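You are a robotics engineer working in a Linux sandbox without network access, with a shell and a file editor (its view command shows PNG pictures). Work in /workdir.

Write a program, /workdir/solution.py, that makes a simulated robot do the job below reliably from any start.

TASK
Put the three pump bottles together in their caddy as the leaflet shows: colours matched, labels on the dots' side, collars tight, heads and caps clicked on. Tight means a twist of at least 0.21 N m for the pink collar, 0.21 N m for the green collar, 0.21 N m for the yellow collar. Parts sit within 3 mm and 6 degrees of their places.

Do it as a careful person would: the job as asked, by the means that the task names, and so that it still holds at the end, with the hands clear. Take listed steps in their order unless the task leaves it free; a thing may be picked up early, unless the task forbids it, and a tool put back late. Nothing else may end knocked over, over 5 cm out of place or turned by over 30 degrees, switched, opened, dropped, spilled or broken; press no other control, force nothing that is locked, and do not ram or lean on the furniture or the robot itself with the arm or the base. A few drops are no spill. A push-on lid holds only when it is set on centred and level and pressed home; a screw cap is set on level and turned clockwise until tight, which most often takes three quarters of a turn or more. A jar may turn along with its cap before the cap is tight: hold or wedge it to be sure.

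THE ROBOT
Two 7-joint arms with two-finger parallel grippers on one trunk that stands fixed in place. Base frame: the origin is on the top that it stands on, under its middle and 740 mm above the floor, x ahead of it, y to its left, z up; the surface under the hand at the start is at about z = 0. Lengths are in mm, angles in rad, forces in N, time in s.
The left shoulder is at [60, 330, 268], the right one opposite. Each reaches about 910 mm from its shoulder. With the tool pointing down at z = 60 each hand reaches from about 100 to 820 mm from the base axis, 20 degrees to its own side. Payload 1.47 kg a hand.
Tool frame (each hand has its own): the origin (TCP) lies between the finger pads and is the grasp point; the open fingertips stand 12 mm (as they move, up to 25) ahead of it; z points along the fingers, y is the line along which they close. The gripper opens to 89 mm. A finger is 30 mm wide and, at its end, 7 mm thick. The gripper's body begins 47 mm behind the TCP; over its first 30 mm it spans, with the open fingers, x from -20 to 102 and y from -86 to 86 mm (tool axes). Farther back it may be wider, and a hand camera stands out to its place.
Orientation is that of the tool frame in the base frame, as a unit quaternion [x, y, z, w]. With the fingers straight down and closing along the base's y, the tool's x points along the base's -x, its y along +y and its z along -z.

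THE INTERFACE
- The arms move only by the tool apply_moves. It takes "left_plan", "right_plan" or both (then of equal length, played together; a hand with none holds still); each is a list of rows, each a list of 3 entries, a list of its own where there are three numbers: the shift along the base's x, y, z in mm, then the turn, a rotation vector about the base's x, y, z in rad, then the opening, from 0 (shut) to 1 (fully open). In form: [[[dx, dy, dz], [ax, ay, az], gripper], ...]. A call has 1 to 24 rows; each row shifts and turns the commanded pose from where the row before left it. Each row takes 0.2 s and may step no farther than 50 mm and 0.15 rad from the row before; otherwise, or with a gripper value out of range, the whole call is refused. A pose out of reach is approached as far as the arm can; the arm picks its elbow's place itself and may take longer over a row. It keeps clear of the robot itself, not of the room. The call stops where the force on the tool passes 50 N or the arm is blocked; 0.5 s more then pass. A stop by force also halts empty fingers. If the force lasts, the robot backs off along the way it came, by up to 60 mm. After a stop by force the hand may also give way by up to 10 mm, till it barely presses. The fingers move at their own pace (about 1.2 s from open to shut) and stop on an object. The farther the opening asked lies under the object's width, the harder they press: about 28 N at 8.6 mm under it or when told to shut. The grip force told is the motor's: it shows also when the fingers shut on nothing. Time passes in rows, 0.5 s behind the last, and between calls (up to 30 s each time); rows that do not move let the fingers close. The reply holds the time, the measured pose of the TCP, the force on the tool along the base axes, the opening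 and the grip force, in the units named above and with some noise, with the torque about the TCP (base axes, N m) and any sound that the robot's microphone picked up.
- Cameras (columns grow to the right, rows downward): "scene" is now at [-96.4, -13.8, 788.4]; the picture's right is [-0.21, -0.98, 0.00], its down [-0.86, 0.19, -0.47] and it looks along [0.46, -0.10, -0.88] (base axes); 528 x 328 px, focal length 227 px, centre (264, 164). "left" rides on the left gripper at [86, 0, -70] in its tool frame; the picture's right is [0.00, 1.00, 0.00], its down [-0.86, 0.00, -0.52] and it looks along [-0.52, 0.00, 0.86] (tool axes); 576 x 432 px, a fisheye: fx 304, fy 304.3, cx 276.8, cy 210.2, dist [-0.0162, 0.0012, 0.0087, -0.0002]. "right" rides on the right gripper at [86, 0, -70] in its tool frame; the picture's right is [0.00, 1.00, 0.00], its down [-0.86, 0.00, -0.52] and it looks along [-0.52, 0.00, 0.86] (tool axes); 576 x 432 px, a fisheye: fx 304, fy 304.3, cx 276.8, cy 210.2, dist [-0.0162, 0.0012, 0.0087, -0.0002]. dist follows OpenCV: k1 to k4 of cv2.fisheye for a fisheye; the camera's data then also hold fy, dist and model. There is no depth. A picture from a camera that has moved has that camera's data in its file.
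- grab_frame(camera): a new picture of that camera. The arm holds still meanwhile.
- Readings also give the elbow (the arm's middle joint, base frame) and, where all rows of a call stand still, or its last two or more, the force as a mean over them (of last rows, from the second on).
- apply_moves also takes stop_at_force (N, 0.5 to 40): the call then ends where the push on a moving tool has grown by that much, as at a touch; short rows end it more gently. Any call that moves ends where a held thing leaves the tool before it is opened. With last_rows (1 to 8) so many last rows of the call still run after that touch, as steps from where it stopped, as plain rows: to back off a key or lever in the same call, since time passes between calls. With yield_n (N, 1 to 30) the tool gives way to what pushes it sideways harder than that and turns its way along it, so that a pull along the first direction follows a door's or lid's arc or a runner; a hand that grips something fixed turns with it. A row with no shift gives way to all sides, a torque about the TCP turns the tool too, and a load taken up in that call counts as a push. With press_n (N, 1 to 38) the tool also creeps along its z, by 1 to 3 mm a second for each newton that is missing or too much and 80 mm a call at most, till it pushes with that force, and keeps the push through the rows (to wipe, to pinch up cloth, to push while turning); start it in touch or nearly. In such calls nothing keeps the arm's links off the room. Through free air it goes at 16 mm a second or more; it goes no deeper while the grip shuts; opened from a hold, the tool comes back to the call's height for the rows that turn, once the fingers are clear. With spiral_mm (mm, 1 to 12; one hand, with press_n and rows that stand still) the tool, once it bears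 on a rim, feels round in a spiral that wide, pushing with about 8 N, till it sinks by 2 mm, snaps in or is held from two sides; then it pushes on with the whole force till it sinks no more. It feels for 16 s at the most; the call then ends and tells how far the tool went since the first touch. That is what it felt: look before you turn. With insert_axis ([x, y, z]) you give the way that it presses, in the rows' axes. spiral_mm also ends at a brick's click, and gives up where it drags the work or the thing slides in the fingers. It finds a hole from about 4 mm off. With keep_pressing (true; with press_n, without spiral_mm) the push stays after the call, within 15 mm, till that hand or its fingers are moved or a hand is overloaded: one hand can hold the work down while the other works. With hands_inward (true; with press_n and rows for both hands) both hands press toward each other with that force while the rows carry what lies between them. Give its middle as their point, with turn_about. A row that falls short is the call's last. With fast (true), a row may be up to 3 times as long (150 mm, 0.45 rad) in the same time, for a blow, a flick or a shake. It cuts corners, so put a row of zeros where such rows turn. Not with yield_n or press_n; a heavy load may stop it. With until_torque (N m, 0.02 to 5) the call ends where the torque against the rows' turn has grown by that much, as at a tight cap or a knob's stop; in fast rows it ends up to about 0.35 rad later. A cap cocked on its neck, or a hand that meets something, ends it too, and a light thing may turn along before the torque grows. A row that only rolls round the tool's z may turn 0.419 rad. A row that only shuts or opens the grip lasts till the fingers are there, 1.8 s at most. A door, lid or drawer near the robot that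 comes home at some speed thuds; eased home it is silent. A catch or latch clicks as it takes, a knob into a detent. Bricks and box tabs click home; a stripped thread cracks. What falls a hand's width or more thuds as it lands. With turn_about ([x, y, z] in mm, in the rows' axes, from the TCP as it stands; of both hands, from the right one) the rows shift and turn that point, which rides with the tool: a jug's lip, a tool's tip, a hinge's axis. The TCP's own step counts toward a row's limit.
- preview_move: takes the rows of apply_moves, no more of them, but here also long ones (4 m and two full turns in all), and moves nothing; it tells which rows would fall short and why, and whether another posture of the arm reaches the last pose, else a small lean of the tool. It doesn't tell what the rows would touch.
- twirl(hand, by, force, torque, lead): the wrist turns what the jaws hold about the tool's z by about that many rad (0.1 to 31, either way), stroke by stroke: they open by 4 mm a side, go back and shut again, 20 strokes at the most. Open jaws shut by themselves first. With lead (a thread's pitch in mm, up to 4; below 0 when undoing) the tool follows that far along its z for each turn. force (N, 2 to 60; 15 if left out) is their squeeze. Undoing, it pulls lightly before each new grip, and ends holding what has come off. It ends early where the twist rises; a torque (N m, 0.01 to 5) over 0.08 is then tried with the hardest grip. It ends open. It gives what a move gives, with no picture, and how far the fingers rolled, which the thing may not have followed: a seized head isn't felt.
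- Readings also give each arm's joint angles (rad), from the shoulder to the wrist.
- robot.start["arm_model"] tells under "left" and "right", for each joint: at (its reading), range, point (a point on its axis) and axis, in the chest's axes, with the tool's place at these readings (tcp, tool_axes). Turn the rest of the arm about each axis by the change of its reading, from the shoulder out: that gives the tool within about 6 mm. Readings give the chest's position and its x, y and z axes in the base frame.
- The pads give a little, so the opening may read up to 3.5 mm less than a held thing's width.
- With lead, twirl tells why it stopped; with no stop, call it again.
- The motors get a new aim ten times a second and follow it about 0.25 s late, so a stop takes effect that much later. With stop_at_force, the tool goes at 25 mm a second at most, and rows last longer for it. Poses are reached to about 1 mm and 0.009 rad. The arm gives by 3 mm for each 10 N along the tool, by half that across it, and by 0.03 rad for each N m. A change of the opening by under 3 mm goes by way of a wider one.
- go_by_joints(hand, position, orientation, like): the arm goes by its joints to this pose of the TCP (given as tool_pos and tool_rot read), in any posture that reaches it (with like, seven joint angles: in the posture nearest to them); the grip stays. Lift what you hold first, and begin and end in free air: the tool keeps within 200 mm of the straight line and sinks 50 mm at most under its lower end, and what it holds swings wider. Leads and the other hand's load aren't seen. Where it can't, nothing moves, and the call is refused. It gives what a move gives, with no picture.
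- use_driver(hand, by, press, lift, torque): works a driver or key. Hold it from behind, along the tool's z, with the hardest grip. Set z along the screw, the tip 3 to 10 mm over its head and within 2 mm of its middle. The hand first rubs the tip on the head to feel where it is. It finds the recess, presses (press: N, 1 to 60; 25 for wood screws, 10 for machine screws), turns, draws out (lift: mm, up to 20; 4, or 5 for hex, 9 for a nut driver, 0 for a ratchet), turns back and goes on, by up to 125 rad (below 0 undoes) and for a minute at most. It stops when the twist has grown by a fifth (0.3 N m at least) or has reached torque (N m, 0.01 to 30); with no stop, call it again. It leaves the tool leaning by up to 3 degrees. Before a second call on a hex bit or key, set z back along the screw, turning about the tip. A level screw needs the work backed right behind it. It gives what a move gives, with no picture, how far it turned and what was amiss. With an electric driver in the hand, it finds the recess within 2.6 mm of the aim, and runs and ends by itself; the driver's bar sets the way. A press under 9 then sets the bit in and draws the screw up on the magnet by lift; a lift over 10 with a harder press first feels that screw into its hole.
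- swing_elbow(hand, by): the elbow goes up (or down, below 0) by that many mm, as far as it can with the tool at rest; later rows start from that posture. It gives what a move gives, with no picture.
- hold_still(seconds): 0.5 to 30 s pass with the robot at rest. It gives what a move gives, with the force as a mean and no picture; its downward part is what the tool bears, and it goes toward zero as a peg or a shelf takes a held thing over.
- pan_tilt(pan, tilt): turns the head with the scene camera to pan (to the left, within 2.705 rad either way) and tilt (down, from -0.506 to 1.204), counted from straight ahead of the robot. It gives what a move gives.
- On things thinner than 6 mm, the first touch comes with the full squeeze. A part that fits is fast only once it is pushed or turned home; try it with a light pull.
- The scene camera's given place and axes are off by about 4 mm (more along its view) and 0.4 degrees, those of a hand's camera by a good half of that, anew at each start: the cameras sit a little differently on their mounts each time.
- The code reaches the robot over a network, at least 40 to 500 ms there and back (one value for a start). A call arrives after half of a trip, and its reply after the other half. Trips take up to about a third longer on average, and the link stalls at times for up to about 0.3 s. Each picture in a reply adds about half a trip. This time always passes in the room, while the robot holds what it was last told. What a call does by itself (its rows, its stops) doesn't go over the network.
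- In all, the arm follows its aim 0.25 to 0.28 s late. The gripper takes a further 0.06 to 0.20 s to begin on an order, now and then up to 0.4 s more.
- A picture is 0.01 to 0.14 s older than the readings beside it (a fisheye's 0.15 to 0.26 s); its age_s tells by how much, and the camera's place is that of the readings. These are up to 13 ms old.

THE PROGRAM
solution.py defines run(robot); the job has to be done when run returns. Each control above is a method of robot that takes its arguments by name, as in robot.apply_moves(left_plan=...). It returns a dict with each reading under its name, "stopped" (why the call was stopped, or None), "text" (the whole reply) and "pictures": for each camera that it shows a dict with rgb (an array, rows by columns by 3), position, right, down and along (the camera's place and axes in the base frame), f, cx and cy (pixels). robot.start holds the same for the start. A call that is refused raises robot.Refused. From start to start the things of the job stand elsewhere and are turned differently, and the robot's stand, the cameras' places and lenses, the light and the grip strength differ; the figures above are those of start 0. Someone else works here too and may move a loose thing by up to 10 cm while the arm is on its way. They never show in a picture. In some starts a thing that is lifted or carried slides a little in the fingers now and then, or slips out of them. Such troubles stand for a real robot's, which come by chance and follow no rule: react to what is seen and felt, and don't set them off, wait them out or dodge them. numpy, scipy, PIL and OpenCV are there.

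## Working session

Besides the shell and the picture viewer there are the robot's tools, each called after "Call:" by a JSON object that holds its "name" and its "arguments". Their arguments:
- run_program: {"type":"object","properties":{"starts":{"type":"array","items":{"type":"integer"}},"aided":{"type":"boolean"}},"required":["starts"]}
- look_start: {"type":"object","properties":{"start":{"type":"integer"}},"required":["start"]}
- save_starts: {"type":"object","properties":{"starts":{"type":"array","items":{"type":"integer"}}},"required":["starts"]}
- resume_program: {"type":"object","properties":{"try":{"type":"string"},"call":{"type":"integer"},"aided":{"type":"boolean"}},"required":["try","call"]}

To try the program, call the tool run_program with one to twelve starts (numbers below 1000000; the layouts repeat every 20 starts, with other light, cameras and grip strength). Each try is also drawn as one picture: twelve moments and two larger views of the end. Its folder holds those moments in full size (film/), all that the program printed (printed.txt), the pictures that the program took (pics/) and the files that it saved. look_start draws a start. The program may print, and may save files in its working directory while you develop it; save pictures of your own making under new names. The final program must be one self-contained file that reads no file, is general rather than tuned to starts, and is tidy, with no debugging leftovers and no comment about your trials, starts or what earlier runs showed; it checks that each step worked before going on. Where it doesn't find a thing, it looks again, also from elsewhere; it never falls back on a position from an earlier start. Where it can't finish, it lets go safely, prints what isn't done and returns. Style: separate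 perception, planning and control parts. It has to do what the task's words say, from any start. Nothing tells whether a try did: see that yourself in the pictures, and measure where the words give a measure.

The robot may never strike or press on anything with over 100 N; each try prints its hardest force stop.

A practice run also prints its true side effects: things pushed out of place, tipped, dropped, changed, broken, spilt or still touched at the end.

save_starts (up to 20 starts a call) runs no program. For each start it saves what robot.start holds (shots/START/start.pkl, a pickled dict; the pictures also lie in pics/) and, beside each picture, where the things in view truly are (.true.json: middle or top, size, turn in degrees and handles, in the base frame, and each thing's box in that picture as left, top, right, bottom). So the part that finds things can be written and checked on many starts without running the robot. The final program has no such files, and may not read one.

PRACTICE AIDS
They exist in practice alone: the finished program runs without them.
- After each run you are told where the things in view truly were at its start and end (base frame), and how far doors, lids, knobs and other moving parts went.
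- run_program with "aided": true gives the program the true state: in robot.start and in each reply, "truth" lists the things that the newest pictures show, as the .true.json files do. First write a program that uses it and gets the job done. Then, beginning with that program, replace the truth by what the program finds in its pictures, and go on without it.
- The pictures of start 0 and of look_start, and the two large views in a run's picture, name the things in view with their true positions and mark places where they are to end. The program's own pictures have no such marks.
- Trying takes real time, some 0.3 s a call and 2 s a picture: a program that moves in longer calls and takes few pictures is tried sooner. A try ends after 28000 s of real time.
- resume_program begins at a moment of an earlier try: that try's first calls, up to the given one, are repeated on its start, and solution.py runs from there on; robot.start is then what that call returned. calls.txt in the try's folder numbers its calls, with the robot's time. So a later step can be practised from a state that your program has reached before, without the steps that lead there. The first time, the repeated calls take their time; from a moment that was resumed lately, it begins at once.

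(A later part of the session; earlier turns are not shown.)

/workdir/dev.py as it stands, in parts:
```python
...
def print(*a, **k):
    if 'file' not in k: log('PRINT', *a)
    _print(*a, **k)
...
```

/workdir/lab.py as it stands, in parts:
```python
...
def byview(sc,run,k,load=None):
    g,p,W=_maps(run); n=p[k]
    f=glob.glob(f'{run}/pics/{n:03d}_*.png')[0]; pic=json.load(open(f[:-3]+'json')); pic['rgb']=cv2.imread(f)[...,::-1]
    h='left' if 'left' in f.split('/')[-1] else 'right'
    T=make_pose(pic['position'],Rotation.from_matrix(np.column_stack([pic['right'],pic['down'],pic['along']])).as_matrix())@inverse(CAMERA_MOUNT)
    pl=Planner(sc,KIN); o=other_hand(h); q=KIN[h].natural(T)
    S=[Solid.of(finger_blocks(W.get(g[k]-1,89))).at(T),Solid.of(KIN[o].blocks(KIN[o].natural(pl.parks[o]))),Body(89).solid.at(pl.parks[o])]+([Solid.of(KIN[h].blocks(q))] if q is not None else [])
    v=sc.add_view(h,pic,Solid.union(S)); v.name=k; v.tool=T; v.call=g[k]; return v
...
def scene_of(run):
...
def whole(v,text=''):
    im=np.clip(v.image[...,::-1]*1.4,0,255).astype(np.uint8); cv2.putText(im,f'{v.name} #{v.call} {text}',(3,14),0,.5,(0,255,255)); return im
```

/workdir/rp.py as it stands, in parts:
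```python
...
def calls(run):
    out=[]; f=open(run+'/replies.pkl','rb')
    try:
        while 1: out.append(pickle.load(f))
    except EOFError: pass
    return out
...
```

```bash
cd /workdir; awk '$1>=986 && $1<=999' runs/025_start167/calls.log | cut -c1-250; echo; awk '$1>=222 && $1<=238' runs/025_start166/calls.log | cut -c1-250; grep -c SETBACK runs/025_*/log.txt; grep SETBACK runs/025_*/log.txt | grep -v "166\|167" | cut -c1-150
```

```text
987 1726.3 apply r 1x[-3.2 -0.2  0. ]  [360.6, 42.6, 236.7] y-0.57 t0.01 F [0.1, 0.5, -0.9] M [0.03, 0.02, 0.02] w 38.5   held [-0.3 -0.1 29.7] 1
988 1727.8 apply r 5x[  0.4   0.7 -20.3] {'stop_at_force': 6.0} [361.2, 43.2, 216.9] y-0.57 t0.01 F [-0.3, -0.5, 0.2] M [0.0, 0.0, 0.01] w 38.5   held [-0.5  0.3 29.9] 1
989 1729.8 apply r 7x[ -0.2   0.1 -32.5] {'stop_at_force': 6.0} [361.4, 43.4, 183.8] y-0.58 t0.01 F [-0.7, -1.0, 0.4] M [-0.01, -0.02, 0.0] w 38.5   held [-0.5  0.  29.8] 1
990 1733.2 apply r 12x[ -0.4  -0.1 -29.7] {'stop_at_force': 6.0} [361.0, 43.9, 157.2] y-0.57 t0.01 F [-0.1, 0.0, -0.4] M [0.02, 0.02, -0.06] w 38.5 {'stopped': 'stopped in row 12 (right hand): FORCE'} [0.88, 0.12, 0.02, 2.11, -0.02, 0.92, -1.66] held
991 1735.2 apply r 7x[ 0.  -0.6 -6.8] {'stop_at_force': 15.0} [361.4, 44.4, 156.6] y-0.57 t0.01 F [-2.1, -2.6, 10.9] M [-0.17, 0.09, -0.02] w 38.5   held [-0.4  0.1 29.6] 1
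992 1737.1 apply r 7x[-0.4 -1.1 -6.2] {'stop_at_force': 15.0} [361.8, 43.6, 155.7] y-0.57 t0.00 F [-2.1, -3.3, 19.9] M [-0.26, 0.13, -0.05] w 38.5 {'heard': 'snap'}  held [-0.4 -0.4 29.7] 0
993 1738.5 apply r 4x[-0.8 -0.3 -3.8] {'stop_at_force': 7.0} [361.7, 43.9, 155.6] y-0.57 t0.01 F [-3.2, -4.6, 24.5] M [-0.23, 0.25, 0.03] w 38.5   held [-0.4 -0.7 29.6] 0
994 1740.1 apply r 1x[0. 0. 0.]  [361.4, 43.7, 155.7] y-0.57 t0.01 F [0.8, -0.7, 0.7] M [0.01, -0.02, 0.05] w 52.2   held [-0.6 -0.3 29.7] 0
995 1741.1 apply r 2x[-0.2  0.3 40.9]  [358.0, 41.0, 180.0] y-0.57 t0.01 F [-0.3, -0.3, -0.8] M [0.02, 0.03, -0.01] w 52.2   
996 1743.7 apply r 10x[ -0.1   1.5 164.4]  [358.6, 42.0, 344.4] y-0.57 t0.00 F [-0.3, 0.3, -0.3] M [0.01, 0.01, -0.02] w 52.2   
997 1745.5 go_by r   [463.8, -304.5, 353.0] y-1.49 t0.01 F [-0.2, -0.1, -0.1] M [-0.02, -0.02, 0.0] w 52.2  [0.06, -0.24, 0.01, 1.94, -0.0, 1.45, -1.59] 
998 1747.3 go_by r   [299.5, -561.0, 345.1] y-2.40 t0.00 F [0.8, -0.6, 0.6] M [-0.01, 0.02, -0.04] w 52.2  [-0.78, -0.49, 0.01, 2.17, 0.0, 1.47, -1.51] 
999 1749.7 go_by l   [444.1, 331.0, 349.8] y-3.90 t0.00 F [-0.1, 1.0, 0.4] M [-0.03, -0.06, -0.02] w 88.8  [0.04, -0.32, -0.03, 2.01, -0.01, 1.45, -0.75] 

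222 365.7 apply r 1x[0. 0. 0.]  [151.9, -91.1, 150.0] y1.05 t0.00 F [-0.5, -0.2, 0.6] M [0.0, -0.05, 0.0] w 60.1   
224 366.9 apply r 2x[ 0.2  1.3 -4.5]  [151.8, -89.3, 144.3] y1.05 t0.00 F [0.9, 0.7, 0.4] M [0.0, 0.01, -0.01] w 60.1   
225 370.2 apply r 14x[  0.4  -0.4 -67. ] {'stop_at_force': 7.0} [152.3, -89.1, 74.3] y1.06 t0.01 F [0.4, -0.3, 0.1] M [-0.05, 0.01, 0.02] w 60.1   
226 372.1 apply r 1x[0. 0. 0.]  [152.3, -89.1, 74.9] y1.06 t0.01 F [0.6, -0.3, 0.3] M [0.03, 0.03, -0.01] w 45.9   
227 373.0 apply r 1x[ 0.  0. 35.]  [151.3, -90.7, 110.0] y1.06 t0.01 F [-0.1, -0.1, 0.1] M [0.0, 0.0, 0.02] w 45.9   held [ 1.6 -0.5 47. ] 10
228 378.4 apply r 24x[214.7  70.3  89.6]  [367.6, -18.1, 197.8] y-1.31 t0.00 F [0.0, -0.8, -0.5] M [0.05, -0.01, 0.0] w 45.9   held [ 2.6 -1.  46.8] 11
229 380.2 apply r 6x[56.5 18.5  0. ]  [422.6, 0.0, 199.5] y-1.94 t0.01 F [-0.8, 0.6, -1.2] M [0.0, 0.04, -0.02] w 45.9   held [ 1.8 -0.5 52.5] 11
230 383.4 apply r 3x[ -0.1  -2.  -58. ] {'stop_at_force': 10.0} [421.9, -1.7, 142.5] y-1.94 t0.01 F [1.8, -1.0, -0.5] M [-0.08, -0.12, -0.03] w 45.9   held [ 2.3  0.3 51.5] 10
231 384.8 apply r 4x[-21.4 -56.8   0. ]  [400.5, -58.4, 143.6] y-1.93 t0.01 F [0.1, 1.4, 0.2] M [0.13, -0.14, -0.02] w 45.9   held [20.4  0.6 51.4] 43
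232 385.6 apply r 1x[0. 0. 0.]  [400.4, -58.3, 143.4] y-1.93 t0.01 F [1.1, 1.0, -0.6] M [0.06, 0.01, -0.03] w 45.9   held [20.  -0.2 51.2] 43
234 386.9 apply r 3x[21.4 56.6 -0.4]  [421.4, -2.3, 144.7] y-1.94 t0.01 F [0.4, -3.8, 6.2] M [-0.09, -0.01, 0.02] w 45.9   held [11.9  0.1 52.6] 27
235 387.6 apply r 1x[0. 0. 0.]  [421.4, -2.1, 144.7] y-1.94 t0.01 F [1.0, -3.3, 6.2] M [-0.11, -0.01, 0.02] w 45.9   held [11.6  0.1 52.6] 27
237 388.6 apply r 1x[3.  4.2 0. ]  [424.3, 3.0, 144.9] y-1.94 t0.01 F [-2.4, -2.6, 7.3] M [-0.09, 0.07, -0.01] w 45.9   held [ 7.8 -0.  51.9] 22
238 389.7 apply r 6x[  0.1  -0.9 -27. ] {'stop_at_force': 6.0} [425.5, 3.4, 144.1] y-1.94 t0.00 F [-0.8, -0.9, -0.7] M [0.0, -0.01, 0.01] w 45.9 {'stopped': 'stopped in row 3 (right hand): FORCE'} [0.81, 0.18, -0.07, 2.07, 0.02, 0.89, -0.48] held [ 7
runs/025_start160/log.txt:0
runs/025_start161/log.txt:1
runs/025_start162/log.txt:1
runs/025_start163/log.txt:1
runs/025_start164/log.txt:2
runs/025_start165/log.txt:0
runs/025_start166/log.txt:25
runs/025_start167/log.txt:14
runs/025_start168/log.txt:1
runs/025_start169/log.txt:0
runs/025_start170/log.txt:1
runs/025_start171/log.txt:0
runs/025_start161/log.txt:1491s #694 SETBACK the right hand did not arrive (None)
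runs/025_start162/log.txt:292s #148 SETBACK there is no clear way to carry it
runs/025_start163/log.txt:272s #157 SETBACK it does not go on
runs/025_start164/log.txt:231s #140 SETBACK it is no longer where it was
runs/025_start164/log.txt:1658s #910 SETBACK it does not go on
runs/025_start168/log.txt:1398s #672 SETBACK it is no longer where it was
runs/025_start170/log.txt:960s #443 SETBACK it is no longer where it was
```

```bash
cd /workdir; grep -A14 -B5 "SETBACK the right" runs/025_start161/log.txt | cut -c1-150; echo; grep -B22 "SETBACK it does not" runs/025_start163/log.txt | cut -c1-150; echo; grep -B22 "SETBACK it does not" runs/025_start164/log.txt | cut -c1-150; python3 dlv.py runs/025_start162/deliver_*.txt | cut -c1-250
```

```text
1470s #682   feel 6.0 touch h4.9 off [0.2 1. ] 
1481s #689   feel 6.0 touch h1.5 off [-0.1  0.1] 
1483s #690   feel 15.0 free h1.0 off [0.5 0.5] 
1486s #691   feel 15.0 free h0.2 off [1.  0.5] snap
1487s #692   feel 7.0 free h-0.0 off [0.7 0.6] snap
1491s #694 SETBACK the right hand did not arrive (None)
1509s #705 update pink cap q0.78 lead0.96 since121 err[-0.9 -0.7  0. ] tilt 0+1 
1509s #705 grasp pink cap left tilt1>seat open53 
1522s #713 HEARD pop
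1522s #713 pick w38.7 err[-1.2  0.4 -0.4] tilt 0+1 
1525s #717 fit_hold v124 d[-1.  -0.  -0.1] [0.8 0.5 0. ] err[-1.5  0.3 -0.3] tilt 1+0 
1528s #720 fit_hold v125 d[-0.1  0.2  0.2] [ 0.3 -0.1 -0.1] err[-2.   0.7 -1. ] tilt 1+0 
1528s #720   follow caddy 4 True q [0.41, 0.6, 0.61, 0.65] d[-0.1  0.3] err[-1.3 -1.1 -0.2] tilt 0+0 yaw-0
1528s #720   follow pink bottle 1 True q [0.76] d[-0.9  0.1] err[-1.5  0.7 -0.2] tilt 0+0 yaw-1
1542s #728   feel 6.0 touch h3.7 off [-0.4 -0.9] 
1548s #731   feel 6.0 touch h4.0 off [0. 1.] 
1556s #736   feel 6.0 touch h4.4 off [0.7 1.3] 
1564s #741   feel 6.0 touch h4.8 off [0.3 0. ] 
1570s #745   feel 6.0 touch h4.8 off [0.5 1. ] 
1573s #749 fit_hold v126 d[-0.3 -0.2 -0. ] [ 0.  -0.2 -0. ] err[-1.7  1.3 -0.3] tilt 1-1 

146s #91 gets_hemmed_in yellow collar False 
146s #91 grasp yellow head right tilt38>38 open31 (13s cpu)
146s #91 gets_hemmed_in yellow head False (13s cpu)
182s #97 update pink bottle q0.74 lead1.07 since0 err[ 0.8 -0.3  0.2] tilt 0+0 yaw-0 
182s #97 grasp pink bottle left tilt0>seat open60 
194s #104 pick w46.1 err[ 1.2 -0.7  0.5] tilt 0+0 yaw-0 
202s #108 fit_hold v27 d[ 0.4  0.3 -0.4] [-0.1 -0.3 -0.1] err[ 1.  -0.8  0.3] tilt 0+0 yaw-0 
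202s #108   follow caddy 1 True q [0.75] d[ 0.2 -0.4] err[ 1.3 -0.8 -0.3] tilt 0+0 yaw-0
202s #108   follow caddy 1 True q [0.75] d[ 0. -0.] err[ 1.3 -0.8 -0.3] tilt 0+0 yaw-0
211s #113   feel 6.0 touch h3.4 off [ 0.3 -0.3] 
218s #117   feel 6.0 touch h3.5 off [-0.1  1. ] 
226s #122   feel 6.0 touch h3.5 off [-0.5 -0.3] 
234s #128   feel 6.0 touch h3.5 off [-0.9  0.2] 
242s #133   feel 6.0 touch h3.6 off [ 0.3 -0.7] 
245s #137 fit_hold v28 d[ 0.4 -0.1  0.1] [0.1 0.6 0.1] err[ 1.6 -0.3  3. ] tilt 0+1 yaw-0 
245s #137   follow caddy 1 True q [0.71] d[-1.   0.9] err[ 1.3 -0.9 -0.3] tilt 0+0 yaw-0
245s #137   follow caddy 1 True q [0.71] d[-0. -0.] err[ 1.3 -0.9 -0.3] tilt 0+0 yaw-0
250s #141   feel 6.0 touch h31.9 off [ 0.8 -0.6] 
254s #144   feel 6.0 touch h33.0 off [0.3 0.1] 
260s #148   feel 6.0 touch h3.4 off [ 0.1 -0.5] 
263s #151   feel 6.0 touch h32.7 off [0.1 0.2] 
270s #155   feel 6.0 touch h3.6 off [ 0.5 -0.5] 
272s #157 SETBACK it does not go on

1556s #843   feel 4.0 free h4.7 off [-0.6  0.3] 
1560s #845   feel 12.0 touch h4.8 off [-0.5  0.7] 
1563s #847   feel 12.0 touch h4.6 off [-0.1 -0.2] 
1567s #849   feel 15.600000000000001 touch h4.6 off [-0.6  0.3] 
1572s #851   feel 20.4 touch h4.5 off [1.8 2.3] 
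1583s #861   feel 4.0 free h5.2 off [0.2 0.4] 
1587s #863   feel 12.0 touch h4.5 off [0.5 1.8] 
1590s #865   feel 12.0 touch h4.5 off [-0.7  1.2] 
1595s #867   feel 15.600000000000001 touch h4.6 off [0.8 0.4] 
1599s #869   feel 20.4 touch h4.5 off [0.6 1. ] 
1608s #876   feel 4.0 free h4.5 off [0.1 0.7] 
1611s #878   feel 12.0 touch h4.5 off [0.2 0. ] 
1615s #880   feel 12.0 touch h4.2 off [-0.2  0.4] 
1619s #882   feel 15.600000000000001 touch h4.5 off [-0.3  0.7] 
1623s #884   feel 20.4 free h4.3 off [1.  1.3] 
1633s #893   feel 4.0 free h4.6 off [0.6 0.6] 
1637s #895   feel 12.0 touch h4.7 off [-0.1 -0. ] 
1640s #897   feel 12.0 touch h5.0 off [ 0.5 -0.4] 
1645s #899   feel 15.600000000000001 touch h4.6 off [ 0.9 -0.1] 
1650s #901   feel 20.4 touch h4.5 off [1.1 0.2] 
1656s #908 fit_hold v139 d[ 0. -0. -0.] [0. 0. 0.] err[  4.2  -6.8 -55.8] tilt 36-36 
1656s #908 is_raised False err[-0.4 -1.  -0.2] tilt 0+0 yaw-0 
1658s #910 SETBACK it does not go on
runs/025_start162/deliver_148.txt left green bottle tool [217.26 312.77 115.46] q [0.02, -0.84, -0.01, 3.01, 0.08, 1.22, 0.32] slack 0.2480500000000001 clear True gap 25.0
 delivery False
 planned tool [218.75 313.38 115.95] [-0.04, -0.83, 0.03, 3.01, 0.11, 1.21, 0.27] True with real q False with planned q, real grasp True
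   1 ([0.01, -0.89, -0.01, 2.96, 0.07, 1.32, 0.32], np.float64(0.3), True)
   2 ([0.01, -0.92, -0.01, 2.9, 0.07, 1.41, 0.33], np.float64(0.36), True)
   3 ([0.01, -0.94, -0.01, 2.83, 0.07, 1.49, 0.33], np.float64(0.42), True)
   4 ([0.01, -0.95, -0.02, 2.77, 0.07, 1.57, 0.34], np.float64(0.49), True)
   5 ([0.01, -0.95, -0.02, 2.7, 0.07, 1.64, 0.34], np.float64(0.56), True)
   6 ([0.01, -0.94, -0.02, 2.62, 0.07, 1.71, 0.35], np.float64(0.64), True)
   7 ([0.01, -0.93, -0.02, 2.54, 0.07, 1.77, 0.35], np.float64(0.72), True)
 gaps up [np.float64(25.0), np.float64(25.0), np.float64(25.0), np.float64(25.0), np.float64(25.0), np.float64(25.0), np.float64(25.0), np.float64(25.0), np.float64(25.0), np.float64(25.0), np.float64(25.0), np.float64(25.0)]
 out 3 False
 out 8 False
 out 15 False
 onward False
```

```bash
cd /workdir; awk '/install pink head/{on=1} on' runs/025_start164/log.txt | head -75 | cut -c1-150 | awk 'NR<=24 || NR>=42'; awk '$1>=822 && $1<=846' runs/025_start164/calls.log | cut -c1-230 | sed 's/{.stopped[^}]*}/STOP/; s/\[[-0-9., ]*\] held/held/'
```

```text
1797s #998 install pink head seated=True err[ 0.4 -1.4 -0.2] tilt 1-1 yaw-0

1811s #1009 update green head q0.78 lead1.36 since0 err[-0.1 -0.5 -0.5] tilt 0+0 yaw-2 
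1811s #1009 grasp green head right tilt8>8 open38 (8s cpu)
1838s #1018 TRUTH MOVE green pump head [487.0, -25.0, 8.0] 3.0 0 -> [486.0, -22.0, 8.0] 2.0 0
1839s #1019 pick w23.0 err[ 0.4 -2.9 -0.3] tilt 0+0 yaw-0 
1848s #1023 fit_hold v158 d[-1.3  2.4  0.8] [ 0.  -0.1 -0.1] err[ 1.2 -0.8 -1.3] tilt 0+0 yaw-0 
1872s #1039 update green head q0.80 lead1.46 since159 err[ 0.3 -0.9 -0.5] tilt 0+0 yaw-0 
1872s #1039 grasp green head left tilt0>seat open31 
1886s #1050 fit_hold v162 d[-0.7 -0.2 -0. ] [ 0.  -0.1 -0.9] err[-0.3 -0.9 -0.1] tilt 0+0 yaw+1 
1886s #1050 pick w16.9 err[-0.3 -0.9 -0.1] tilt 0+0 yaw+1 
1896s #1055 fit_hold v163 d[-0.  -0.   0.3] [-0.  -0.1 -0. ] err[-0.  -1.6 -0.7] tilt 0+0 yaw+1 
1898s #1058 fit_hold v164 d[-0.2 -0.1  0.2] [ 0.  -0.1 -0. ] err[-0.2 -1.6 -0.3] tilt 0+0 yaw+1 
1898s #1058   follow caddy 4 True q [0.51, 0.63, 0.72, 0.6] d[-0.6 -0.3] err[-0.6 -1.2 -0.2] tilt 0+0 yaw+1
1898s #1058   follow green bottle 1 True q [0.81] d[-0.4  0.1] err[-0.5 -1.6 -0.2] tilt 0+0 yaw-0
1898s #1058   follow green pump 1 True q [0.72] d[ 0.1 -0.1] err[-0.3 -1.9  0.3] tilt 0+0
1907s #1065   feel 4.0 touch h6.1 off [-0.1 -1.7] 
1910s #1066   feel 12.0 free h-0.1 off [ 0.  -0.3] snap
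1911s #1067   feel 7.0 free h-0.7 off [ 0.5 -0.8] snap
1925s #1076   follow caddy 4 True q [0.46, 0.65, 0.76, 0.34] d[0.2 0.5] err[-0.4 -0.7 -0.2] tilt 0+0 yaw+1
1925s #1076   follow green bottle 1 True q [0.75] d[ 0.  -0.2] err[-0.2 -1.3 -0.2] tilt 0+0 yaw-1
1925s #1076   follow green pump 1 False q [0.0] d[0. 0.] err[-0.  -0.5  0.3] tilt 0+0
1925s #1076 seat_offset green head [-0.1  0.8 -1.1] err[-0.3 -0.4 -0.2] tilt 0+0 yaw+1 
1925s #1076 install green head seated=True err[-0.3 -0.4 -0.2] tilt 0+0 yaw+1
1995s #1123 install yellow head seated=True err[ 1.1 -0.9 -0.2] tilt 2-2 yaw-0

2008s #1133 update pink cap q0.83 lead0.97 since0 err[-0.4 -1.4 -0.2] tilt 0+0 
2008s #1133 grasp pink cap left tilt0>seat open53 
2028s #1143 pick w38.4 err[-0.7 -0.4  0.2] tilt 0+1 
2035s #1147 fit_hold v178 d[-0.9 -0.2 -0.2] [-0.4  0.4  0. ] err[ 0.4 -1.3 -0.1] tilt 0+1 
2037s #1150 fit_hold v179 d[-0.3 -0.3  0.2] [-0.5  0.3 -0. ] err[-0.4 -1.6 -0.4] tilt 0+1 
2037s #1150   follow caddy 4 True q [0.43, 0.8, 0.63, 0.63] d[-0.7 -0.9] err[-0.5 -1.  -0.2] tilt 0+0 yaw+1
2037s #1150   follow pink bottle 1 True q [0.8] d[ 0.2 -0. ] err[-0.1 -0.8 -0.2] tilt 0+0 yaw+0
2052s #1161   feel 6.0 free h1.1 off [0.4 0.1] 
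2054s #1162   feel 15.0 free h-0.3 off [ 0.7 -0.6] snap
2055s #1163   feel 7.0 free h-0.3 off [ 0.6 -0.4] snap
2059s #1167   follow caddy 4 True q [0.6, 0.62, 0.58, 0.52] d[-0.  -0.1] err[-0.5 -1.  -0.2] tilt 0+0 yaw+1
2059s #1167   follow pink bottle 1 True q [0.67] d[ 0.3 -0.2] err[ 0.2 -1.1 -0.2] tilt 0+0 yaw+0
2059s #1167 seat_offset pink cap [ 0.3  2.1 -0.1] err[ 0.2 -1.1 -0.2] tilt 0+0 
2059s #1167 install pink cap seated=True err[ 0.2 -1.1 -0.2] tilt 0+0

2068s #1175 update green cap q0.83 lead1.04 since0 err[-0.7 -1.2 -0. ] tilt 0+0 
2068s #1175 grasp green cap left tilt0>seat open53 
2093s #1186 pick w38.7 err[-0.5 -1.1 -0. ] tilt 0+0 
2098s #1190 fit_hold v184 d[-0.4 -0.4  0. ] [-0.   0.3 -0.1] err[-0.2 -1.7 -0.1] tilt 1-1 
2100s #1193 fit_hold v185 d[ 0.   0.1 -0.1] [ 0.1  0.1 -0.1] err[-0.7 -1.7  0.1] tilt 1-1 
2100s #1193   follow caddy 4 True q [0.5, 0.72, 0.75, 0.72] d[-0.4  0.2] err[-0.9 -0.9 -0.2] tilt 0+0 yaw+1
2100s #1193   follow green bottle 1 True q [0.79] d[ 0.2 -0.3] err[-0.5 -1.8 -0.2] tilt 0+0 yaw-1
2110s #1199   feel 6.0 touch h4.9 off [ 1.4 -0.2] 
2119s #1206   feel 6.0 touch h4.7 off [ 0.6 -0.6] 
2122s #1210   feel 6.0 touch h27.8 off [-0.2 -0.3] 
2129s #1214   feel 6.0 touch h1.9 off [0.4 0.7] 
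2131s #1215 TRUTH MOVE green pump head [349.0, -17.0, 144.0] -135.0 1 -> [350.0, -20.0, 144.0] -135.0 1
2131s #1215   feel 15.0 free h0.1 off [ 0.3 -1.8] snap
2132s #1216   feel 7.0 free h0.0 off [ 0.5 -1.4] snap
2136s #1220   follow caddy 4 True q [0.66, 0.59, 0.46, 0.46] d[-0.   0.3] err[-0.9 -0.5 -0.2] tilt 0+0 yaw+1
2136s #1220   follow green bottle 1 True q [0.44] d[-0.2  0.1] err[-0.7 -2.3 -0.2] tilt 0+0 yaw-1
2136s #1220 seat_offset green cap [0.1 2.6 0.2] err[-0.7 -2.3 -0.2] tilt 0+0 
822 1525.7 apply r 3x[0. 0. 0.]  [402.4, 32.5, 169.0] y-0.95 t0.00 F [-0.2, -0.1, -0.3] M [0.02, 0.0, -0.01] w 5.1   held [ 11.5   0.3 -34. ] 36
823 1527.9 apply r 9x[ 0.7 -0.4 -8.6] {'stop_at_force': 12.0} [404.0, 34.0, 169.7] y-0.95 t0.00 F [0.5, 0.3, 1.8] M [0.0, -0.02, 0.02] w 5.1 STOP [0.24, 0.19, 0.6, 2.02, -0.13, 0.96, 
824 1529.1 apply r 3x[0. 0. 0.]  [403.3, 33.2, 169.6] y-0.95 t0.01 F [1.3, 0.1, 2.8] M [-0.02, -0.03, 0.0] w 5.1   held [ 11.   -0.1 -34.3] 36
825 1532.0 apply r 10x[-0.2 -1.1 -9.2] {'stop_at_force': 12.0} [404.1, 33.9, 169.1] y-0.95 t0.00 F [-0.4, 0.6, 1.8] M [-0.03, -0.01, 0.01] w 5.1 STOP [0.24, 0.19, 0.6, 2.02, -0.13, 0
826 1533.2 apply r 3x[0. 0. 0.]  [402.9, 33.1, 169.2] y-0.95 t0.00 F [0.4, -0.9, 0.9] M [-0.03, 0.02, 0.0] w 5.1   held [ 11.3  -0.3 -33.8] 36
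827 1536.0 apply r 11x[  0.2  -1.  -10. ] {'stop_at_force': 15.600000000000001} [404.7, 34.4, 168.6] y-0.95 t0.01 F [-0.9, -0.5, 16.7] M [-0.05, 0.06, -0.03] w 5.1   held [ 11.6  -0.9 -34.4] 37
828 1537.2 apply r 3x[0. 0. 0.]  [404.7, 34.4, 168.5] y-0.94 t0.01 F [-0.8, 0.0, 16.1] M [-0.08, 0.09, -0.02] w 5.1   held [ 11.6  -0.9 -34.5] 37
829 1540.2 apply r 12x[ -1.6  -2.3 -10.9] {'stop_at_force': 20.4} [405.0, 34.8, 168.0] y-0.95 t0.01 F [-4.0, -3.3, 31.7] M [-0.11, 0.15, 0.06] w 5.1   held [ 11.5  -1.5 -34. ] 36
830 1541.4 apply r 3x[0. 0. 0.]  [404.9, 34.8, 167.9] y-0.95 t0.01 F [-4.1, -3.8, 32.6] M [-0.11, 0.18, 0.06] w 5.1   held [ 11.4  -1.4 -34.1] 36
831 1542.2 apply r 1x[-1.8 -2.7  7.1]  [402.9, 32.1, 168.4] y-0.95 t0.00 F [0.7, 3.4, 18.8] M [0.02, 0.01, -0.04] w 5.1   held [ 11.9  -1.2 -34.6] 36
832 1543.4 apply r 3x[0. 0. 0.]  [402.9, 32.0, 168.3] y-0.95 t0.00 F [0.6, 3.2, 18.6] M [0.09, 0.0, 0.01] w 5.1   held [ 11.3  -1.7 -34.6] 36
833 1544.4 apply r 2x[ 0.7 -0.6  6.6] {'stop_at_force': 4.0} [401.9, 30.6, 168.9] y-0.95 t0.01 F [0.6, 4.8, 10.5] M [0.06, 0.05, -0.03] w 5.1   held [ 11.  -1. -34.] 36
834 1545.5 apply r 3x[0. 0. 0.]  [402.0, 30.3, 169.0] y-0.95 t0.01 F [-1.1, 2.5, 10.7] M [0.04, 0.03, -0.02] w 5.1   held [ 11.3  -0.9 -33.9] 36
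835 1546.5 apply r 2x[1.6 1.1 5.9]  [402.6, 29.4, 169.4] y-0.95 t0.01 F [-0.9, 1.0, 3.9] M [0.02, -0.03, 0.01] w 5.1   held [ 10.9  -0.7 -34.6] 36
836 1547.6 apply r 2x[0.8 1.5 4.1]  [403.7, 28.6, 171.3] y-0.95 t0.00 F [0.2, -0.1, 0.4] M [0.01, 0.03, 0.01] w 5.1   held [ 11.3  -1.5 -33.7] 36
837 1548.6 apply r 2x[-0.   2.1  2.7]  [403.6, 32.0, 174.6] y-0.95 t0.00 F [0.4, 0.1, -1.0] M [0.02, 0.0, 0.01] w 5.1   held [ 10.8  -1.6 -34.4] 36
838 1549.6 apply r 2x[ 0.  -0.4  0.2]  [403.7, 30.6, 174.8] y-0.94 t0.00 F [-0.3, 0.1, 0.0] M [0.0, 0.0, 0.02] w 5.1   held [ 11.4  -1.2 -34.2] 36
839 1550.6 apply r 2x[-0.   0.6  0.1]  [403.8, 30.7, 175.8] y-0.95 t0.00 F [0.2, -0.4, 0.6] M [0.01, 0.0, 0.0] w 5.1   held [ 11.4  -1.4 -34.2] 36
840 1551.6 apply r 2x[-0.1  0.5 -0.7]  [404.0, 31.8, 174.2] y-0.94 t0.00 F [0.2, -0.6, 0.0] M [0.0, 0.01, 0.03] w 5.1   held [ 11.5  -1.6 -33.8] 36
841 1552.8 apply r 3x[0. 0. 0.]  [404.0, 31.7, 174.2] y-0.94 t0.00 F [0.1, 0.1, 0.2] M [-0.01, 0.01, 0.0] w 5.1   held [ 11.5  -1.5 -33.8] 36
842 1554.6 apply r 6x[-0.4 -0.3 -5.3] {'stop_at_force': 4.0} [402.9, 31.7, 169.4] y-0.95 t0.00 F [-0.4, -0.5, 1.8] M [0.02, 0.01, 0.03] w 5.1   held [ 11.5  -1.5 -34.6] 36
843 1555.8 apply r 3x[0. 0. 0.]  [403.0, 31.7, 169.3] y-0.95 t0.00 F [0.3, -0.6, 1.6] M [0.01, 0.0, 0.04] w 5.1   held [ 10.9  -0.8 -34.7] 36
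844 1558.3 apply r 9x[ 0.6 -0.3 -8.9] {'stop_at_force': 12.0} [404.0, 31.8, 169.0] y-0.95 t0.00 F [0.1, -0.1, 0.3] M [-0.01, 0.01, 0.0] w 5.1 STOP [0.24, 0.19, 0.6, 2.02, -0.13, 0.96,
845 1559.5 apply r 3x[0. 0. 0.]  [403.1, 32.1, 169.4] y-0.95 t0.01 F [0.1, 0.9, 0.3] M [0.02, -0.03, -0.03] w 5.1   held [ 11.3  -1.  -33.6] 36
846 1561.9 apply r 10x[ 0.5 -0.7 -9. ] {'stop_at_force': 12.0} [403.3, 31.2, 169.1] y-0.94 t0.01 F [-0.1, 0.1, 1.5] M [0.01, -0.03, -0.01] w 5.1 STOP [0.24, 0.18, 0.6, 2.04, -0.13, 0.
```

```bash
cd /workdir; awk -F'[ #]+' '$2>=740 && $2<=822' runs/025_start164/log.txt | cut -c1-150; awk '$1>=795 && $1<=821' runs/025_start164/calls.log | cut -c1-260 | sed 's/{.stopped[^}]*}/STOP/; s/STOP \[[-0-9., ]*\]/STOP/'; awk -F'[ #]+' '$2>=910 && $2<=998' runs/025_start164/log.txt | grep -v follow | cut -c1-150
```

```text
1423s #746   feel 4.0 free h5.0 off [-0.1 -0.2] 
1427s #748   feel 12.0 touch h4.1 off [0.2 0. ] 
1431s #750   feel 12.0 touch h4.2 off [-0.7  0.5] 
1435s #752   feel 15.600000000000001 touch h4.4 off [ 0.1 -0.1] 
1439s #754   feel 20.4 free h4.0 off [2.4 2.3] 
1450s #763   feel 4.0 free h3.9 off [0.4 0. ] 
1453s #765   feel 12.0 touch h4.2 off [-0.3 -0.4] 
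1457s #767   feel 12.0 touch h3.9 off [-0.6 -0.3] 
1461s #769   feel 15.600000000000001 free h4.2 off [2.1 1.9] 
1465s #771   feel 20.4 free h4.0 off [2.4 1.9] 
1471s #777 TRUTH MOVE pink collar [399.0, 31.0, 113.0] -56.0 2 -> [402.0, 33.0, 112.0] -56.0 0
1479s #784   feel 4.0 free h5.0 off [0.9 0.2] 
1483s #786   feel 12.0 touch h4.4 off [ 0.4 -0.9] 
1487s #788   feel 12.0 touch h4.1 off [2.4 1.8] 
1491s #790   feel 15.600000000000001 touch h4.2 off [2.7 2.3] 
1495s #792   feel 20.4 free h3.7 off [2.4 1.8] 
1501s #799 fit_hold v136 d[-0. -0.  0.] [0. 0. 0.] err[  3.1  -6.9 -55. ] tilt 36-35 
1501s #799 is_raised False err[-0.9 -1.4 -0.2] tilt 0+0 yaw+0 
1508s #806 fit_hold v137 d[ 0. -0.  0.] [0. 0. 0.] err[  3.8  -7.4 -54.6] tilt 36-36 
1513s #811 fit_hold v138 d[-0.  0.  0.] [0. 0. 0.] err[  4.4  -7.4 -54.3] tilt 36-36 
1513s #811   follow caddy 4 True q [0.55, 0.76, 0.53, 0.68] d[0.4 0.4] err[-0.5 -1.  -0.2] tilt 0+0 yaw+1
1513s #811   follow pink bottle 1 True q [0.77] d[ 0.1 -0.1] err[-0.4 -1.  -0.2] tilt 0+0 yaw-0
1513s #811   follow pink pump 1 True q [0.65] d[0.1 0. ] err[ 0.5 -1.   0.3] tilt 0+0
1526s #822   feel 4.0 free h4.4 off [-0.7  0.4] 
795 1498.0 apply r 1x[ 1.6  1.5 15.4]  [400.0, 30.9, 180.6] y-0.95 t0.01 F [-0.2, -0.1, -0.6] M [-0.02, -0.01, 0.0] w 5.1   held [ 11.1   0.  -34.3] 36
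796 1499.2 apply r 3x[0. 0. 0.]  [400.1, 31.0, 180.6] y-0.95 t0.01 F [0.4, 0.7, 0.1] M [-0.02, 0.03, -0.03] w 5.1   held [ 11.1  -0.1 -34.3] 36
797 1500.0 apply r 1x[0. 0. 0.]  [400.1, 31.0, 180.6] y-0.95 t0.01 F [-1.0, 0.7, 0.8] M [-0.02, -0.01, -0.01] w 5.1   held [ 11.1  -0.1 -34.3] 36
799 1501.4 apply r 3x[0. 0. 0.]  [400.1, 31.0, 180.6] y-0.95 t0.01 F [0.4, -0.1, -0.2] M [0.01, 0.01, 0.05] w 5.1   held [ 11.1  -0.1 -34.3] 36
800 1502.2 apply r 1x[ 2.3  0.6 12.7]  [403.2, 31.2, 193.4] y-0.95 t0.00 F [-0.1, -0.2, -0.3] M [0.0, 0.02, -0.01] w 5.1   held [ 11.3  -0.8 -33.6] 36
801 1503.4 apply r 3x[0. 0. 0.]  [403.0, 30.9, 193.2] y-0.95 t0.00 F [-0.1, -0.2, -0.4] M [0.0, 0.01, -0.02] w 5.1   held [ 11.5  -0.4 -33.8] 36
802 1504.8 apply r 4x[ 34.8 -48.6   0. ]  [437.3, -16.3, 193.0] y-0.95 t0.00 F [0.0, 1.0, 0.0] M [-0.03, -0.02, 0.02] w 5.1   held [ 11.8  -0.5 -34. ] 36
803 1506.0 apply r 3x[0. 0. 0.]  [437.7, -16.3, 193.0] y-0.95 t0.00 F [-0.7, 0.7, 1.1] M [-0.01, -0.02, -0.02] w 5.1   held [ 11.5  -0.  -34. ] 36
804 1506.8 apply r 1x[0. 0. 0.]  [437.7, -16.3, 193.0] y-0.95 t0.00 F [-0.3, 0.2, -0.9] M [0.0, -0.03, -0.02] w 5.1   held [ 11.5  -0.  -34. ] 36
806 1508.1 apply r 3x[0. 0. 0.]  [437.7, -16.3, 193.0] y-0.95 t0.00 F [-0.5, 0.2, 0.8] M [-0.02, -0.02, 0.0] w 5.1   held [ 11.5  -0.  -34. ] 36
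807 1509.4 apply r 3x[-34.5  47.4   0.2]  [402.1, 30.8, 192.2] y-0.95 t0.00 F [-1.0, 0.1, 0.4] M [-0.01, 0.0, 0.02] w 5.1   held [ 11.6  -0.4 -33.8] 36
808 1510.6 apply r 3x[0. 0. 0.]  [402.2, 30.7, 192.3] y-0.95 t0.00 F [-0.2, -1.0, 0.4] M [-0.01, -0.02, 0.03] w 5.1   held [ 11.8  -0.4 -33.7] 36
809 1511.3 apply r 1x[0. 0. 0.]  [402.2, 30.7, 192.3] y-0.95 t0.00 F [0.3, 0.4, 0.2] M [0.0, 0.0, -0.01] w 5.1   held [ 11.8  -0.4 -33.7] 36
811 1512.7 apply r 3x[0. 0. 0.]  [402.2, 30.7, 192.3] y-0.95 t0.00 F [0.4, 0.7, 0.7] M [0.0, 0.0, -0.03] w 5.1   held [ 11.8  -0.4 -33.7] 36
812 1513.6 apply r 1x[0.9 1.4 0. ]  [403.5, 31.7, 192.4] y-0.95 t0.00 F [-0.4, -1.1, 0.5] M [0.0, 0.0, -0.02] w 5.1   held [ 11.3   0.2 -33.6] 36
813 1514.8 apply r 3x[0. 0. 0.]  [403.4, 31.5, 192.3] y-0.95 t0.00 F [-0.2, -0.3, -0.8] M [0.0, 0.01, -0.02] w 5.1   held [ 12.   -0.5 -33.7] 36
814 1516.2 apply r 4x[ -0.3   0.6 -17.4] {'stop_at_force': 4.0} [402.9, 31.5, 175.5] y-0.94 t0.00 F [0.7, -0.4, 0.3] M [-0.03, 0.03, 0.03] w 5.1   held [ 10.9  -0.6 -34.5] 36
815 1517.4 apply r 3x[0. 0. 0.]  [403.0, 31.6, 175.8] y-0.95 t0.00 F [0.1, -0.1, -0.4] M [-0.01, 0.0, 0.0] w 5.1   held [ 10.9  -0.8 -34.2] 36
816 1518.4 apply r 2x[ 0.1  0.5 -0.9]  [402.8, 32.2, 174.4] y-0.95 t0.01 F [-0.3, -0.1, -0.4] M [-0.02, 0.01, -0.02] w 5.1   held [ 11.4  -0.2 -33.5] 37
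817 1519.4 apply r 2x[ 0.2 -0.   0.4]  [403.9, 32.0, 175.2] y-0.95 t0.00 F [-0.3, -0.5, 0.2] M [-0.01, -0.02, 0.04] w 5.1   held [ 11.3  -0.5 -33.8] 36
818 1520.4 apply r 2x[-0.6  0.1 -0.2]  [403.9, 32.1, 175.3] y-0.95 t0.00 F [0.5, 1.0, -1.3] M [0.01, 0.0, 0.0] w 5.1   held [ 11.2  -0.5 -33.7] 36
819 1521.4 apply r 2x[-0.6  0.  -0.3]  [402.9, 32.5, 175.3] y-0.95 t0.01 F [0.4, -1.3, 0.4] M [-0.03, 0.01, 0.03] w 5.1   held [ 11.2  -0.5 -33.6] 37
820 1522.5 apply r 3x[0. 0. 0.]  [402.9, 32.4, 175.2] y-0.95 t0.01 F [-0.6, -0.1, -1.0] M [0.01, -0.04, -0.04] w 5.1   held [ 11.2  -0.5 -33.7] 37
821 1524.5 apply r 7x[ 0.2 -0.3 -6.3] {'stop_at_force': 4.0} [402.4, 32.6, 169.1] y-0.95 t0.00 F [0.7, 0.3, -1.2] M [0.0, 0.03, -0.01] w 5.1   held [ 11.4   0.2 -33.9] 36
1658s #910 SETBACK it does not go on
1669s #916 fit_hold v140 d[-0.  0.  0.] [0. 0. 0.] err[  3.1  -6.5 -55. ] tilt 37-37 
1678s #922   feel 3.0 touch h-140.6 off [0.  0.5] 
1685s #930 still_there pink head False err[-7.3  3.3 -7.6] tilt 90-90 
1685s #930 update pink head q0.81 lead0.00 since141 err[ 0.1 -1.1  0.3] tilt 90-0 
1695s #937 update pink head q0.76 lead0.94 since141 err[-0.1 -0.9  0.2] tilt 90-0 
1695s #937 still_there yellow head False err[-0.2 -1.1 -0.5] tilt 0+0 yaw-4 
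1695s #937 grasp pink head right tilt7>60 open31 (7s cpu)
1715s #945 pick w16.7 err[ 0.3 -0.3 -0.2] tilt 90-0 
1731s #950 fit_hold v146 d[-0.4 -0.2 -0.6] [-0.1  0.4 -0. ] err[ 0.3 -1.   0.5] tilt 23-1 
1757s #966 update pink head q0.70 lead1.51 since147 err[-0.1 -1.2 -0.6] tilt 0+0 yaw+4 
1757s #966 grasp pink head left tilt0>seat open31 
1771s #977 fit_hold v150 d[-0.6 -0.1  0.3] [0.  0.1 1.4] err[-1.  -1.2  0.3] tilt 0+0 yaw-1 
1771s #977 pick w16.9 err[-1.  -1.2  0.3] tilt 0+0 yaw-1 
1778s #981 fit_hold v151 d[-0.2 -0.1  0.2] [-0.  -0.1  0.1] err[-1.2 -0.6 -1. ] tilt 0+0 yaw-1 
1780s #984 fit_hold v152 d[-0.1  0.   0.2] [-0.  -0.1  0.1] err[-0.4 -0.5 -1.2] tilt 0+0 yaw-1 
1787s #989   feel 4.0 touch h5.5 off [-0.2 -0.5] 
1790s #990   feel 12.0 free h0.1 off [ 0.5 -0.2] snap
1791s #991   feel 7.0 free h-1.3 off [ 0.8 -0.6] snap
1797s #998 seat_offset pink head [0.9 0.3 0.4] err[ 0.4 -1.4 -0.2] tilt 1-1 yaw-0 
1797s #998 install pink head seated=True err[ 0.4 -1.4 -0.2] tilt 1-1 yaw-0
```

```bash
cd /workdir; awk -F'[ #]+' '$2>=690 && $2<=745' runs/025_start164/log.txt | grep -v follow| cut -c1-150; n=$(awk '{for(i=1;i<=NF;i++) if($i=="w" && $(i+1)<8 && $1>690){print $1; exit}}' runs/025_start164/calls.log); awk -v n=$n '$1>=n-7 && $1<=n+2' runs/025_start164/calls.log | cut -c1-260 | sed 's/{.stopped[^}]*}/STOP/; s/STOP \[[-0-9., ]*\]/STOP/'
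```

```text
1349s #691 fit_hold v134 d[ 0. -0.  0.] [0. 0. 0.] err[  3.9  -7.1 -54.2] tilt 36-36 
1354s #696 fit_hold v135 d[-0. -0.  0.] [0. 0. 0.] err[  5.2  -7.1 -54.2] tilt 36-35 
1365s #705   feel 4.0 free h4.8 off [-0.5 -0. ] 
1368s #707   feel 12.0 touch h4.3 off [-0.9 -0.3] 
1372s #709   feel 12.0 free h4.0 off [1.1 0.8] 
1376s #711   feel 15.600000000000001 free h3.7 off [2.1 2.4] 
1380s #713   feel 20.4 free h3.5 off [2.7 3. ] 
1387s #720 TRUTH MOVE pink collar [400.0, 30.0, 113.0] -56.0 2 -> [402.0, 33.0, 112.0] -56.0 0
1394s #725   feel 4.0 free h4.2 off [0.4 0.7] 
1397s #727   feel 12.0 touch h4.1 off [0.2 0.5] 
1401s #729   feel 12.0 touch h4.1 off [0.3 0.6] 
1405s #731   feel 15.600000000000001 free h3.7 off [1.3 1.5] 
1409s #733   feel 20.4 free h3.9 off [3.  2.9] 
1410s #734 TRUTH MOVE pink collar [404.0, 35.0, 113.0] -56.0 2 -> [401.0, 32.0, 112.0] -56.0 0
1415s #739 TRUTH MOVE pink collar [399.0, 32.0, 113.0] -56.0 2 -> [402.0, 33.0, 112.0] -56.0 0
685 1343.1 apply r 23x[-37.3 488.2 129.4]  [401.4, 32.6, 193.1] y-0.95 t0.01 F [0.8, -0.1, -0.1] M [-0.02, -0.02, 0.02] w 5.2   held [ 11.2  -1.  -32.9] 36
686 1344.3 apply r 3x[0. 0. 0.]  [401.4, 32.6, 193.2] y-0.95 t0.01 F [-1.2, 0.0, 0.2] M [0.02, 0.0, 0.0] w 5.2   held [ 11.2  -1.  -32.8] 36
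687 1345.7 apply r 4x[ 34.7 -48.3   0. ]  [437.0, -15.3, 194.4] y-0.95 t0.00 F [-0.6, 0.3, -0.9] M [0.01, -0.01, 0.01] w 5.2   held [ 11.7  -0.2 -33.6] 36
688 1346.9 apply r 3x[0. 0. 0.]  [436.8, -15.2, 194.4] y-0.95 t0.00 F [0.9, -0.2, -0.2] M [0.0, -0.02, -0.03] w 5.2   held [ 11.4  -0.2 -33.6] 36
689 1347.7 apply r 1x[0. 0. 0.]  [436.8, -15.2, 194.4] y-0.95 t0.00 F [0.1, -0.4, -0.3] M [-0.01, 0.0, 0.05] w 5.2   held [ 11.4  -0.2 -33.6] 36
691 1349.0 apply r 3x[0. 0. 0.]  [436.8, -15.2, 194.4] y-0.95 t0.00 F [-0.5, 0.4, -0.2] M [-0.02, 0.0, 0.0] w 5.2   held [ 11.4  -0.2 -33.6] 36
692 1350.2 apply r 3x[-35.4  47.4  -1.1]  [399.7, 33.2, 192.8] y-0.95 t0.01 F [-0.1, 0.2, -1.1] M [0.01, -0.03, 0.01] w 5.2   held [ 11.6  -0.7 -33.2] 36
693 1351.4 apply r 3x[0. 0. 0.]  [399.9, 33.0, 192.7] y-0.95 t0.01 F [0.3, 0.0, -0.3] M [-0.01, -0.03, -0.01] w 5.2   held [ 12.   -0.8 -33.3] 36
```

```bash
cd /workdir; awk -F'[ #]+' '$2>=600 && $2<=690' runs/025_start164/log.txt | grep -v follow| cut -c1-150 | tail -12; awk '$1>=674 && $1<=685' runs/025_start164/calls.log | cut -c1-260 | sed 's/{.stopped[^}]*}/STOP/; s/STOP \[[-0-9., ]*\]/STOP/'; echo; python3 - <<'EOF'
import glob,re
# widths while holding, relative to the width at the pick
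for d in sorted(glob.glob('/workdir/runs/02[0135]_*')):
    last=None; out=[]
    for l in open(d+'/calls.log'):
        m=re.search(r' w ([\d.]+) ',l)
        if not m: continue
        w=float(m.group(1))
        if ' held ' in l:
            if last is None: last=w; flagged=False
            elif w<last-2.0 and not flagged and 'twirl' not in l: out.append((l.split()[0],last,w)); flagged=True
        else: last=None
    if out: print(d[-12:],out)
EOF
```

```text
1186s #636 fit_hold v128 d[-0.   0.1 -0. ] [-0.   0.1  0. ] err[-0.5 -0.  -0.6] tilt 0+1 
1196s #643   feel 5.0 touch h14.1 off [ 0.2 -0.3] 
1203s #650   feel 5.0 touch h14.0 off [-0.3  0.7] 
1207s #653   feel 5.0 touch h13.3 off [-0.7 -0.3] 
1212s #656   feel 5.0 touch h9.4 off [0.2 0.1] 
1302s #660 screw_on True {'name': 'yellow collar', 'centre': [298.0, -76.0, 112.0], 'size': [31.0, 31.0, 18.0], 'yaw': 98.0, 'tilt': 0, 'foot_top_z': 
1305s #664 seat_offset yellow collar [ 0.1  0.5 -0. ] err[-0.2 -0.8 -0.2] tilt 0+0 
1305s #664 install yellow collar seated=True err[-0.2 -0.8 -0.2] tilt 0+0
1313s #670 update pink head q0.74 lead1.48 since0 err[ 0.5 -1.3 -0.5] tilt 0+0 yaw-0 
1313s #670 grasp pink head right tilt0>seat open31 
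1338s #684 fit_hold v133 d[ 0.  -0.2  0.1] [-0.  -0.1  4.1] err[-0.  -0.5 -0.1] tilt 0+0 yaw-4 
1338s #684 pick w16.8 err[-0.  -0.5 -0.1] tilt 0+0 yaw-4 
674 1328.4 apply r 2x[ -0.6   1.2 -70.4] {'stop_at_force': 10.0} [437.0, -454.6, 65.0] y-1.15 t0.00 F [0.1, 0.1, -0.3] M [-0.02, -0.01, 0.01] w 30.2   
675 1329.2 apply r 1x[0. 0. 0.]  [437.1, -454.6, 65.4] y-1.15 t0.00 F [0.7, 0.2, 0.4] M [0.01, 0.01, -0.02] w 30.2   
677 1330.5 apply r 2x[ 1.1 -0.9  2.2]  [438.4, -455.6, 68.1] y-1.15 t0.00 F [0.9, -0.5, -0.2] M [0.0, 0.0, 0.05] w 30.2   
678 1332.7 apply r 8x[ -0.2   0.1 -38. ] {'stop_at_force': 7.0} [437.8, -453.6, 30.7] y-1.15 t0.00 F [0.5, -0.1, 0.3] M [0.01, -0.01, 0.04] w 30.2   
679 1333.7 apply r 2x[ 0.4 -1.9 -3.1]  [438.7, -457.3, 27.1] y-1.14 t0.00 F [0.3, -0.1, -0.1] M [0.0, -0.02, -0.03] w 30.2   
680 1334.7 apply r 2x[-0.4  1.3  0.4]  [438.8, -456.3, 28.0] y-1.15 t0.00 F [-0.1, 0.7, -0.3] M [-0.01, -0.03, 0.02] w 30.2   
681 1336.1 apply r 1x[0. 0. 0.]  [438.8, -456.3, 27.9] y-1.15 t0.00 F [-0.2, 0.3, -0.7] M [0.02, 0.0, -0.01] w 16.8   
682 1336.9 apply r 1x[ 0.  0. 35.]  [438.6, -455.8, 62.2] y-1.15 t0.00 F [0.2, -0.4, -0.3] M [-0.04, 0.02, 0.0] w 16.8   held [ 4.5 -0.7 20.2] 0
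683 1337.7 apply r 1x[0. 0. 0.]  [439.4, -455.7, 62.4] y-1.15 t0.00 F [0.9, 0.3, 1.6] M [0.03, -0.01, 0.0] w 16.8   held [ 3.4 -1.  20.4] 0
685 1343.1 apply r 23x[-37.3 488.2 129.4]  [401.4, 32.6, 193.1] y-0.95 t0.01 F [0.8, -0.1, -0.1] M [-0.02, -0.02, 0.02] w 5.2   held [ 11.2  -1.  -32.9] 36

021_start136 [('174', 46.4, 0.0)]
023_start154 [('777', 38.7, 0.2)]
025_start164 [('685', 16.8, 5.2)]
025_start166 [('1217', 45.9, 41.9)]
025_start167 [('367', 12.8, 0.0)]
```

```bash
cd /workdir; cat > x5.py <<'EOF'
from lab import *
run='runs/025_start166'
sc=scene_of(run)
vs=[byview(sc,run,k) for k in (30,48,49,52,58,62)]
im=np.vstack([np.hstack([whole(v) for v in vs[:3]]),np.hstack([whole(v) for v in vs[3:]])])
cv2.imwrite('v/slid.png',cv2.resize(im,None,fx=.75,fy=.75,interpolation=cv2.INTER_AREA))
EOF
python3 x5.py
```

```text
(no output)
```

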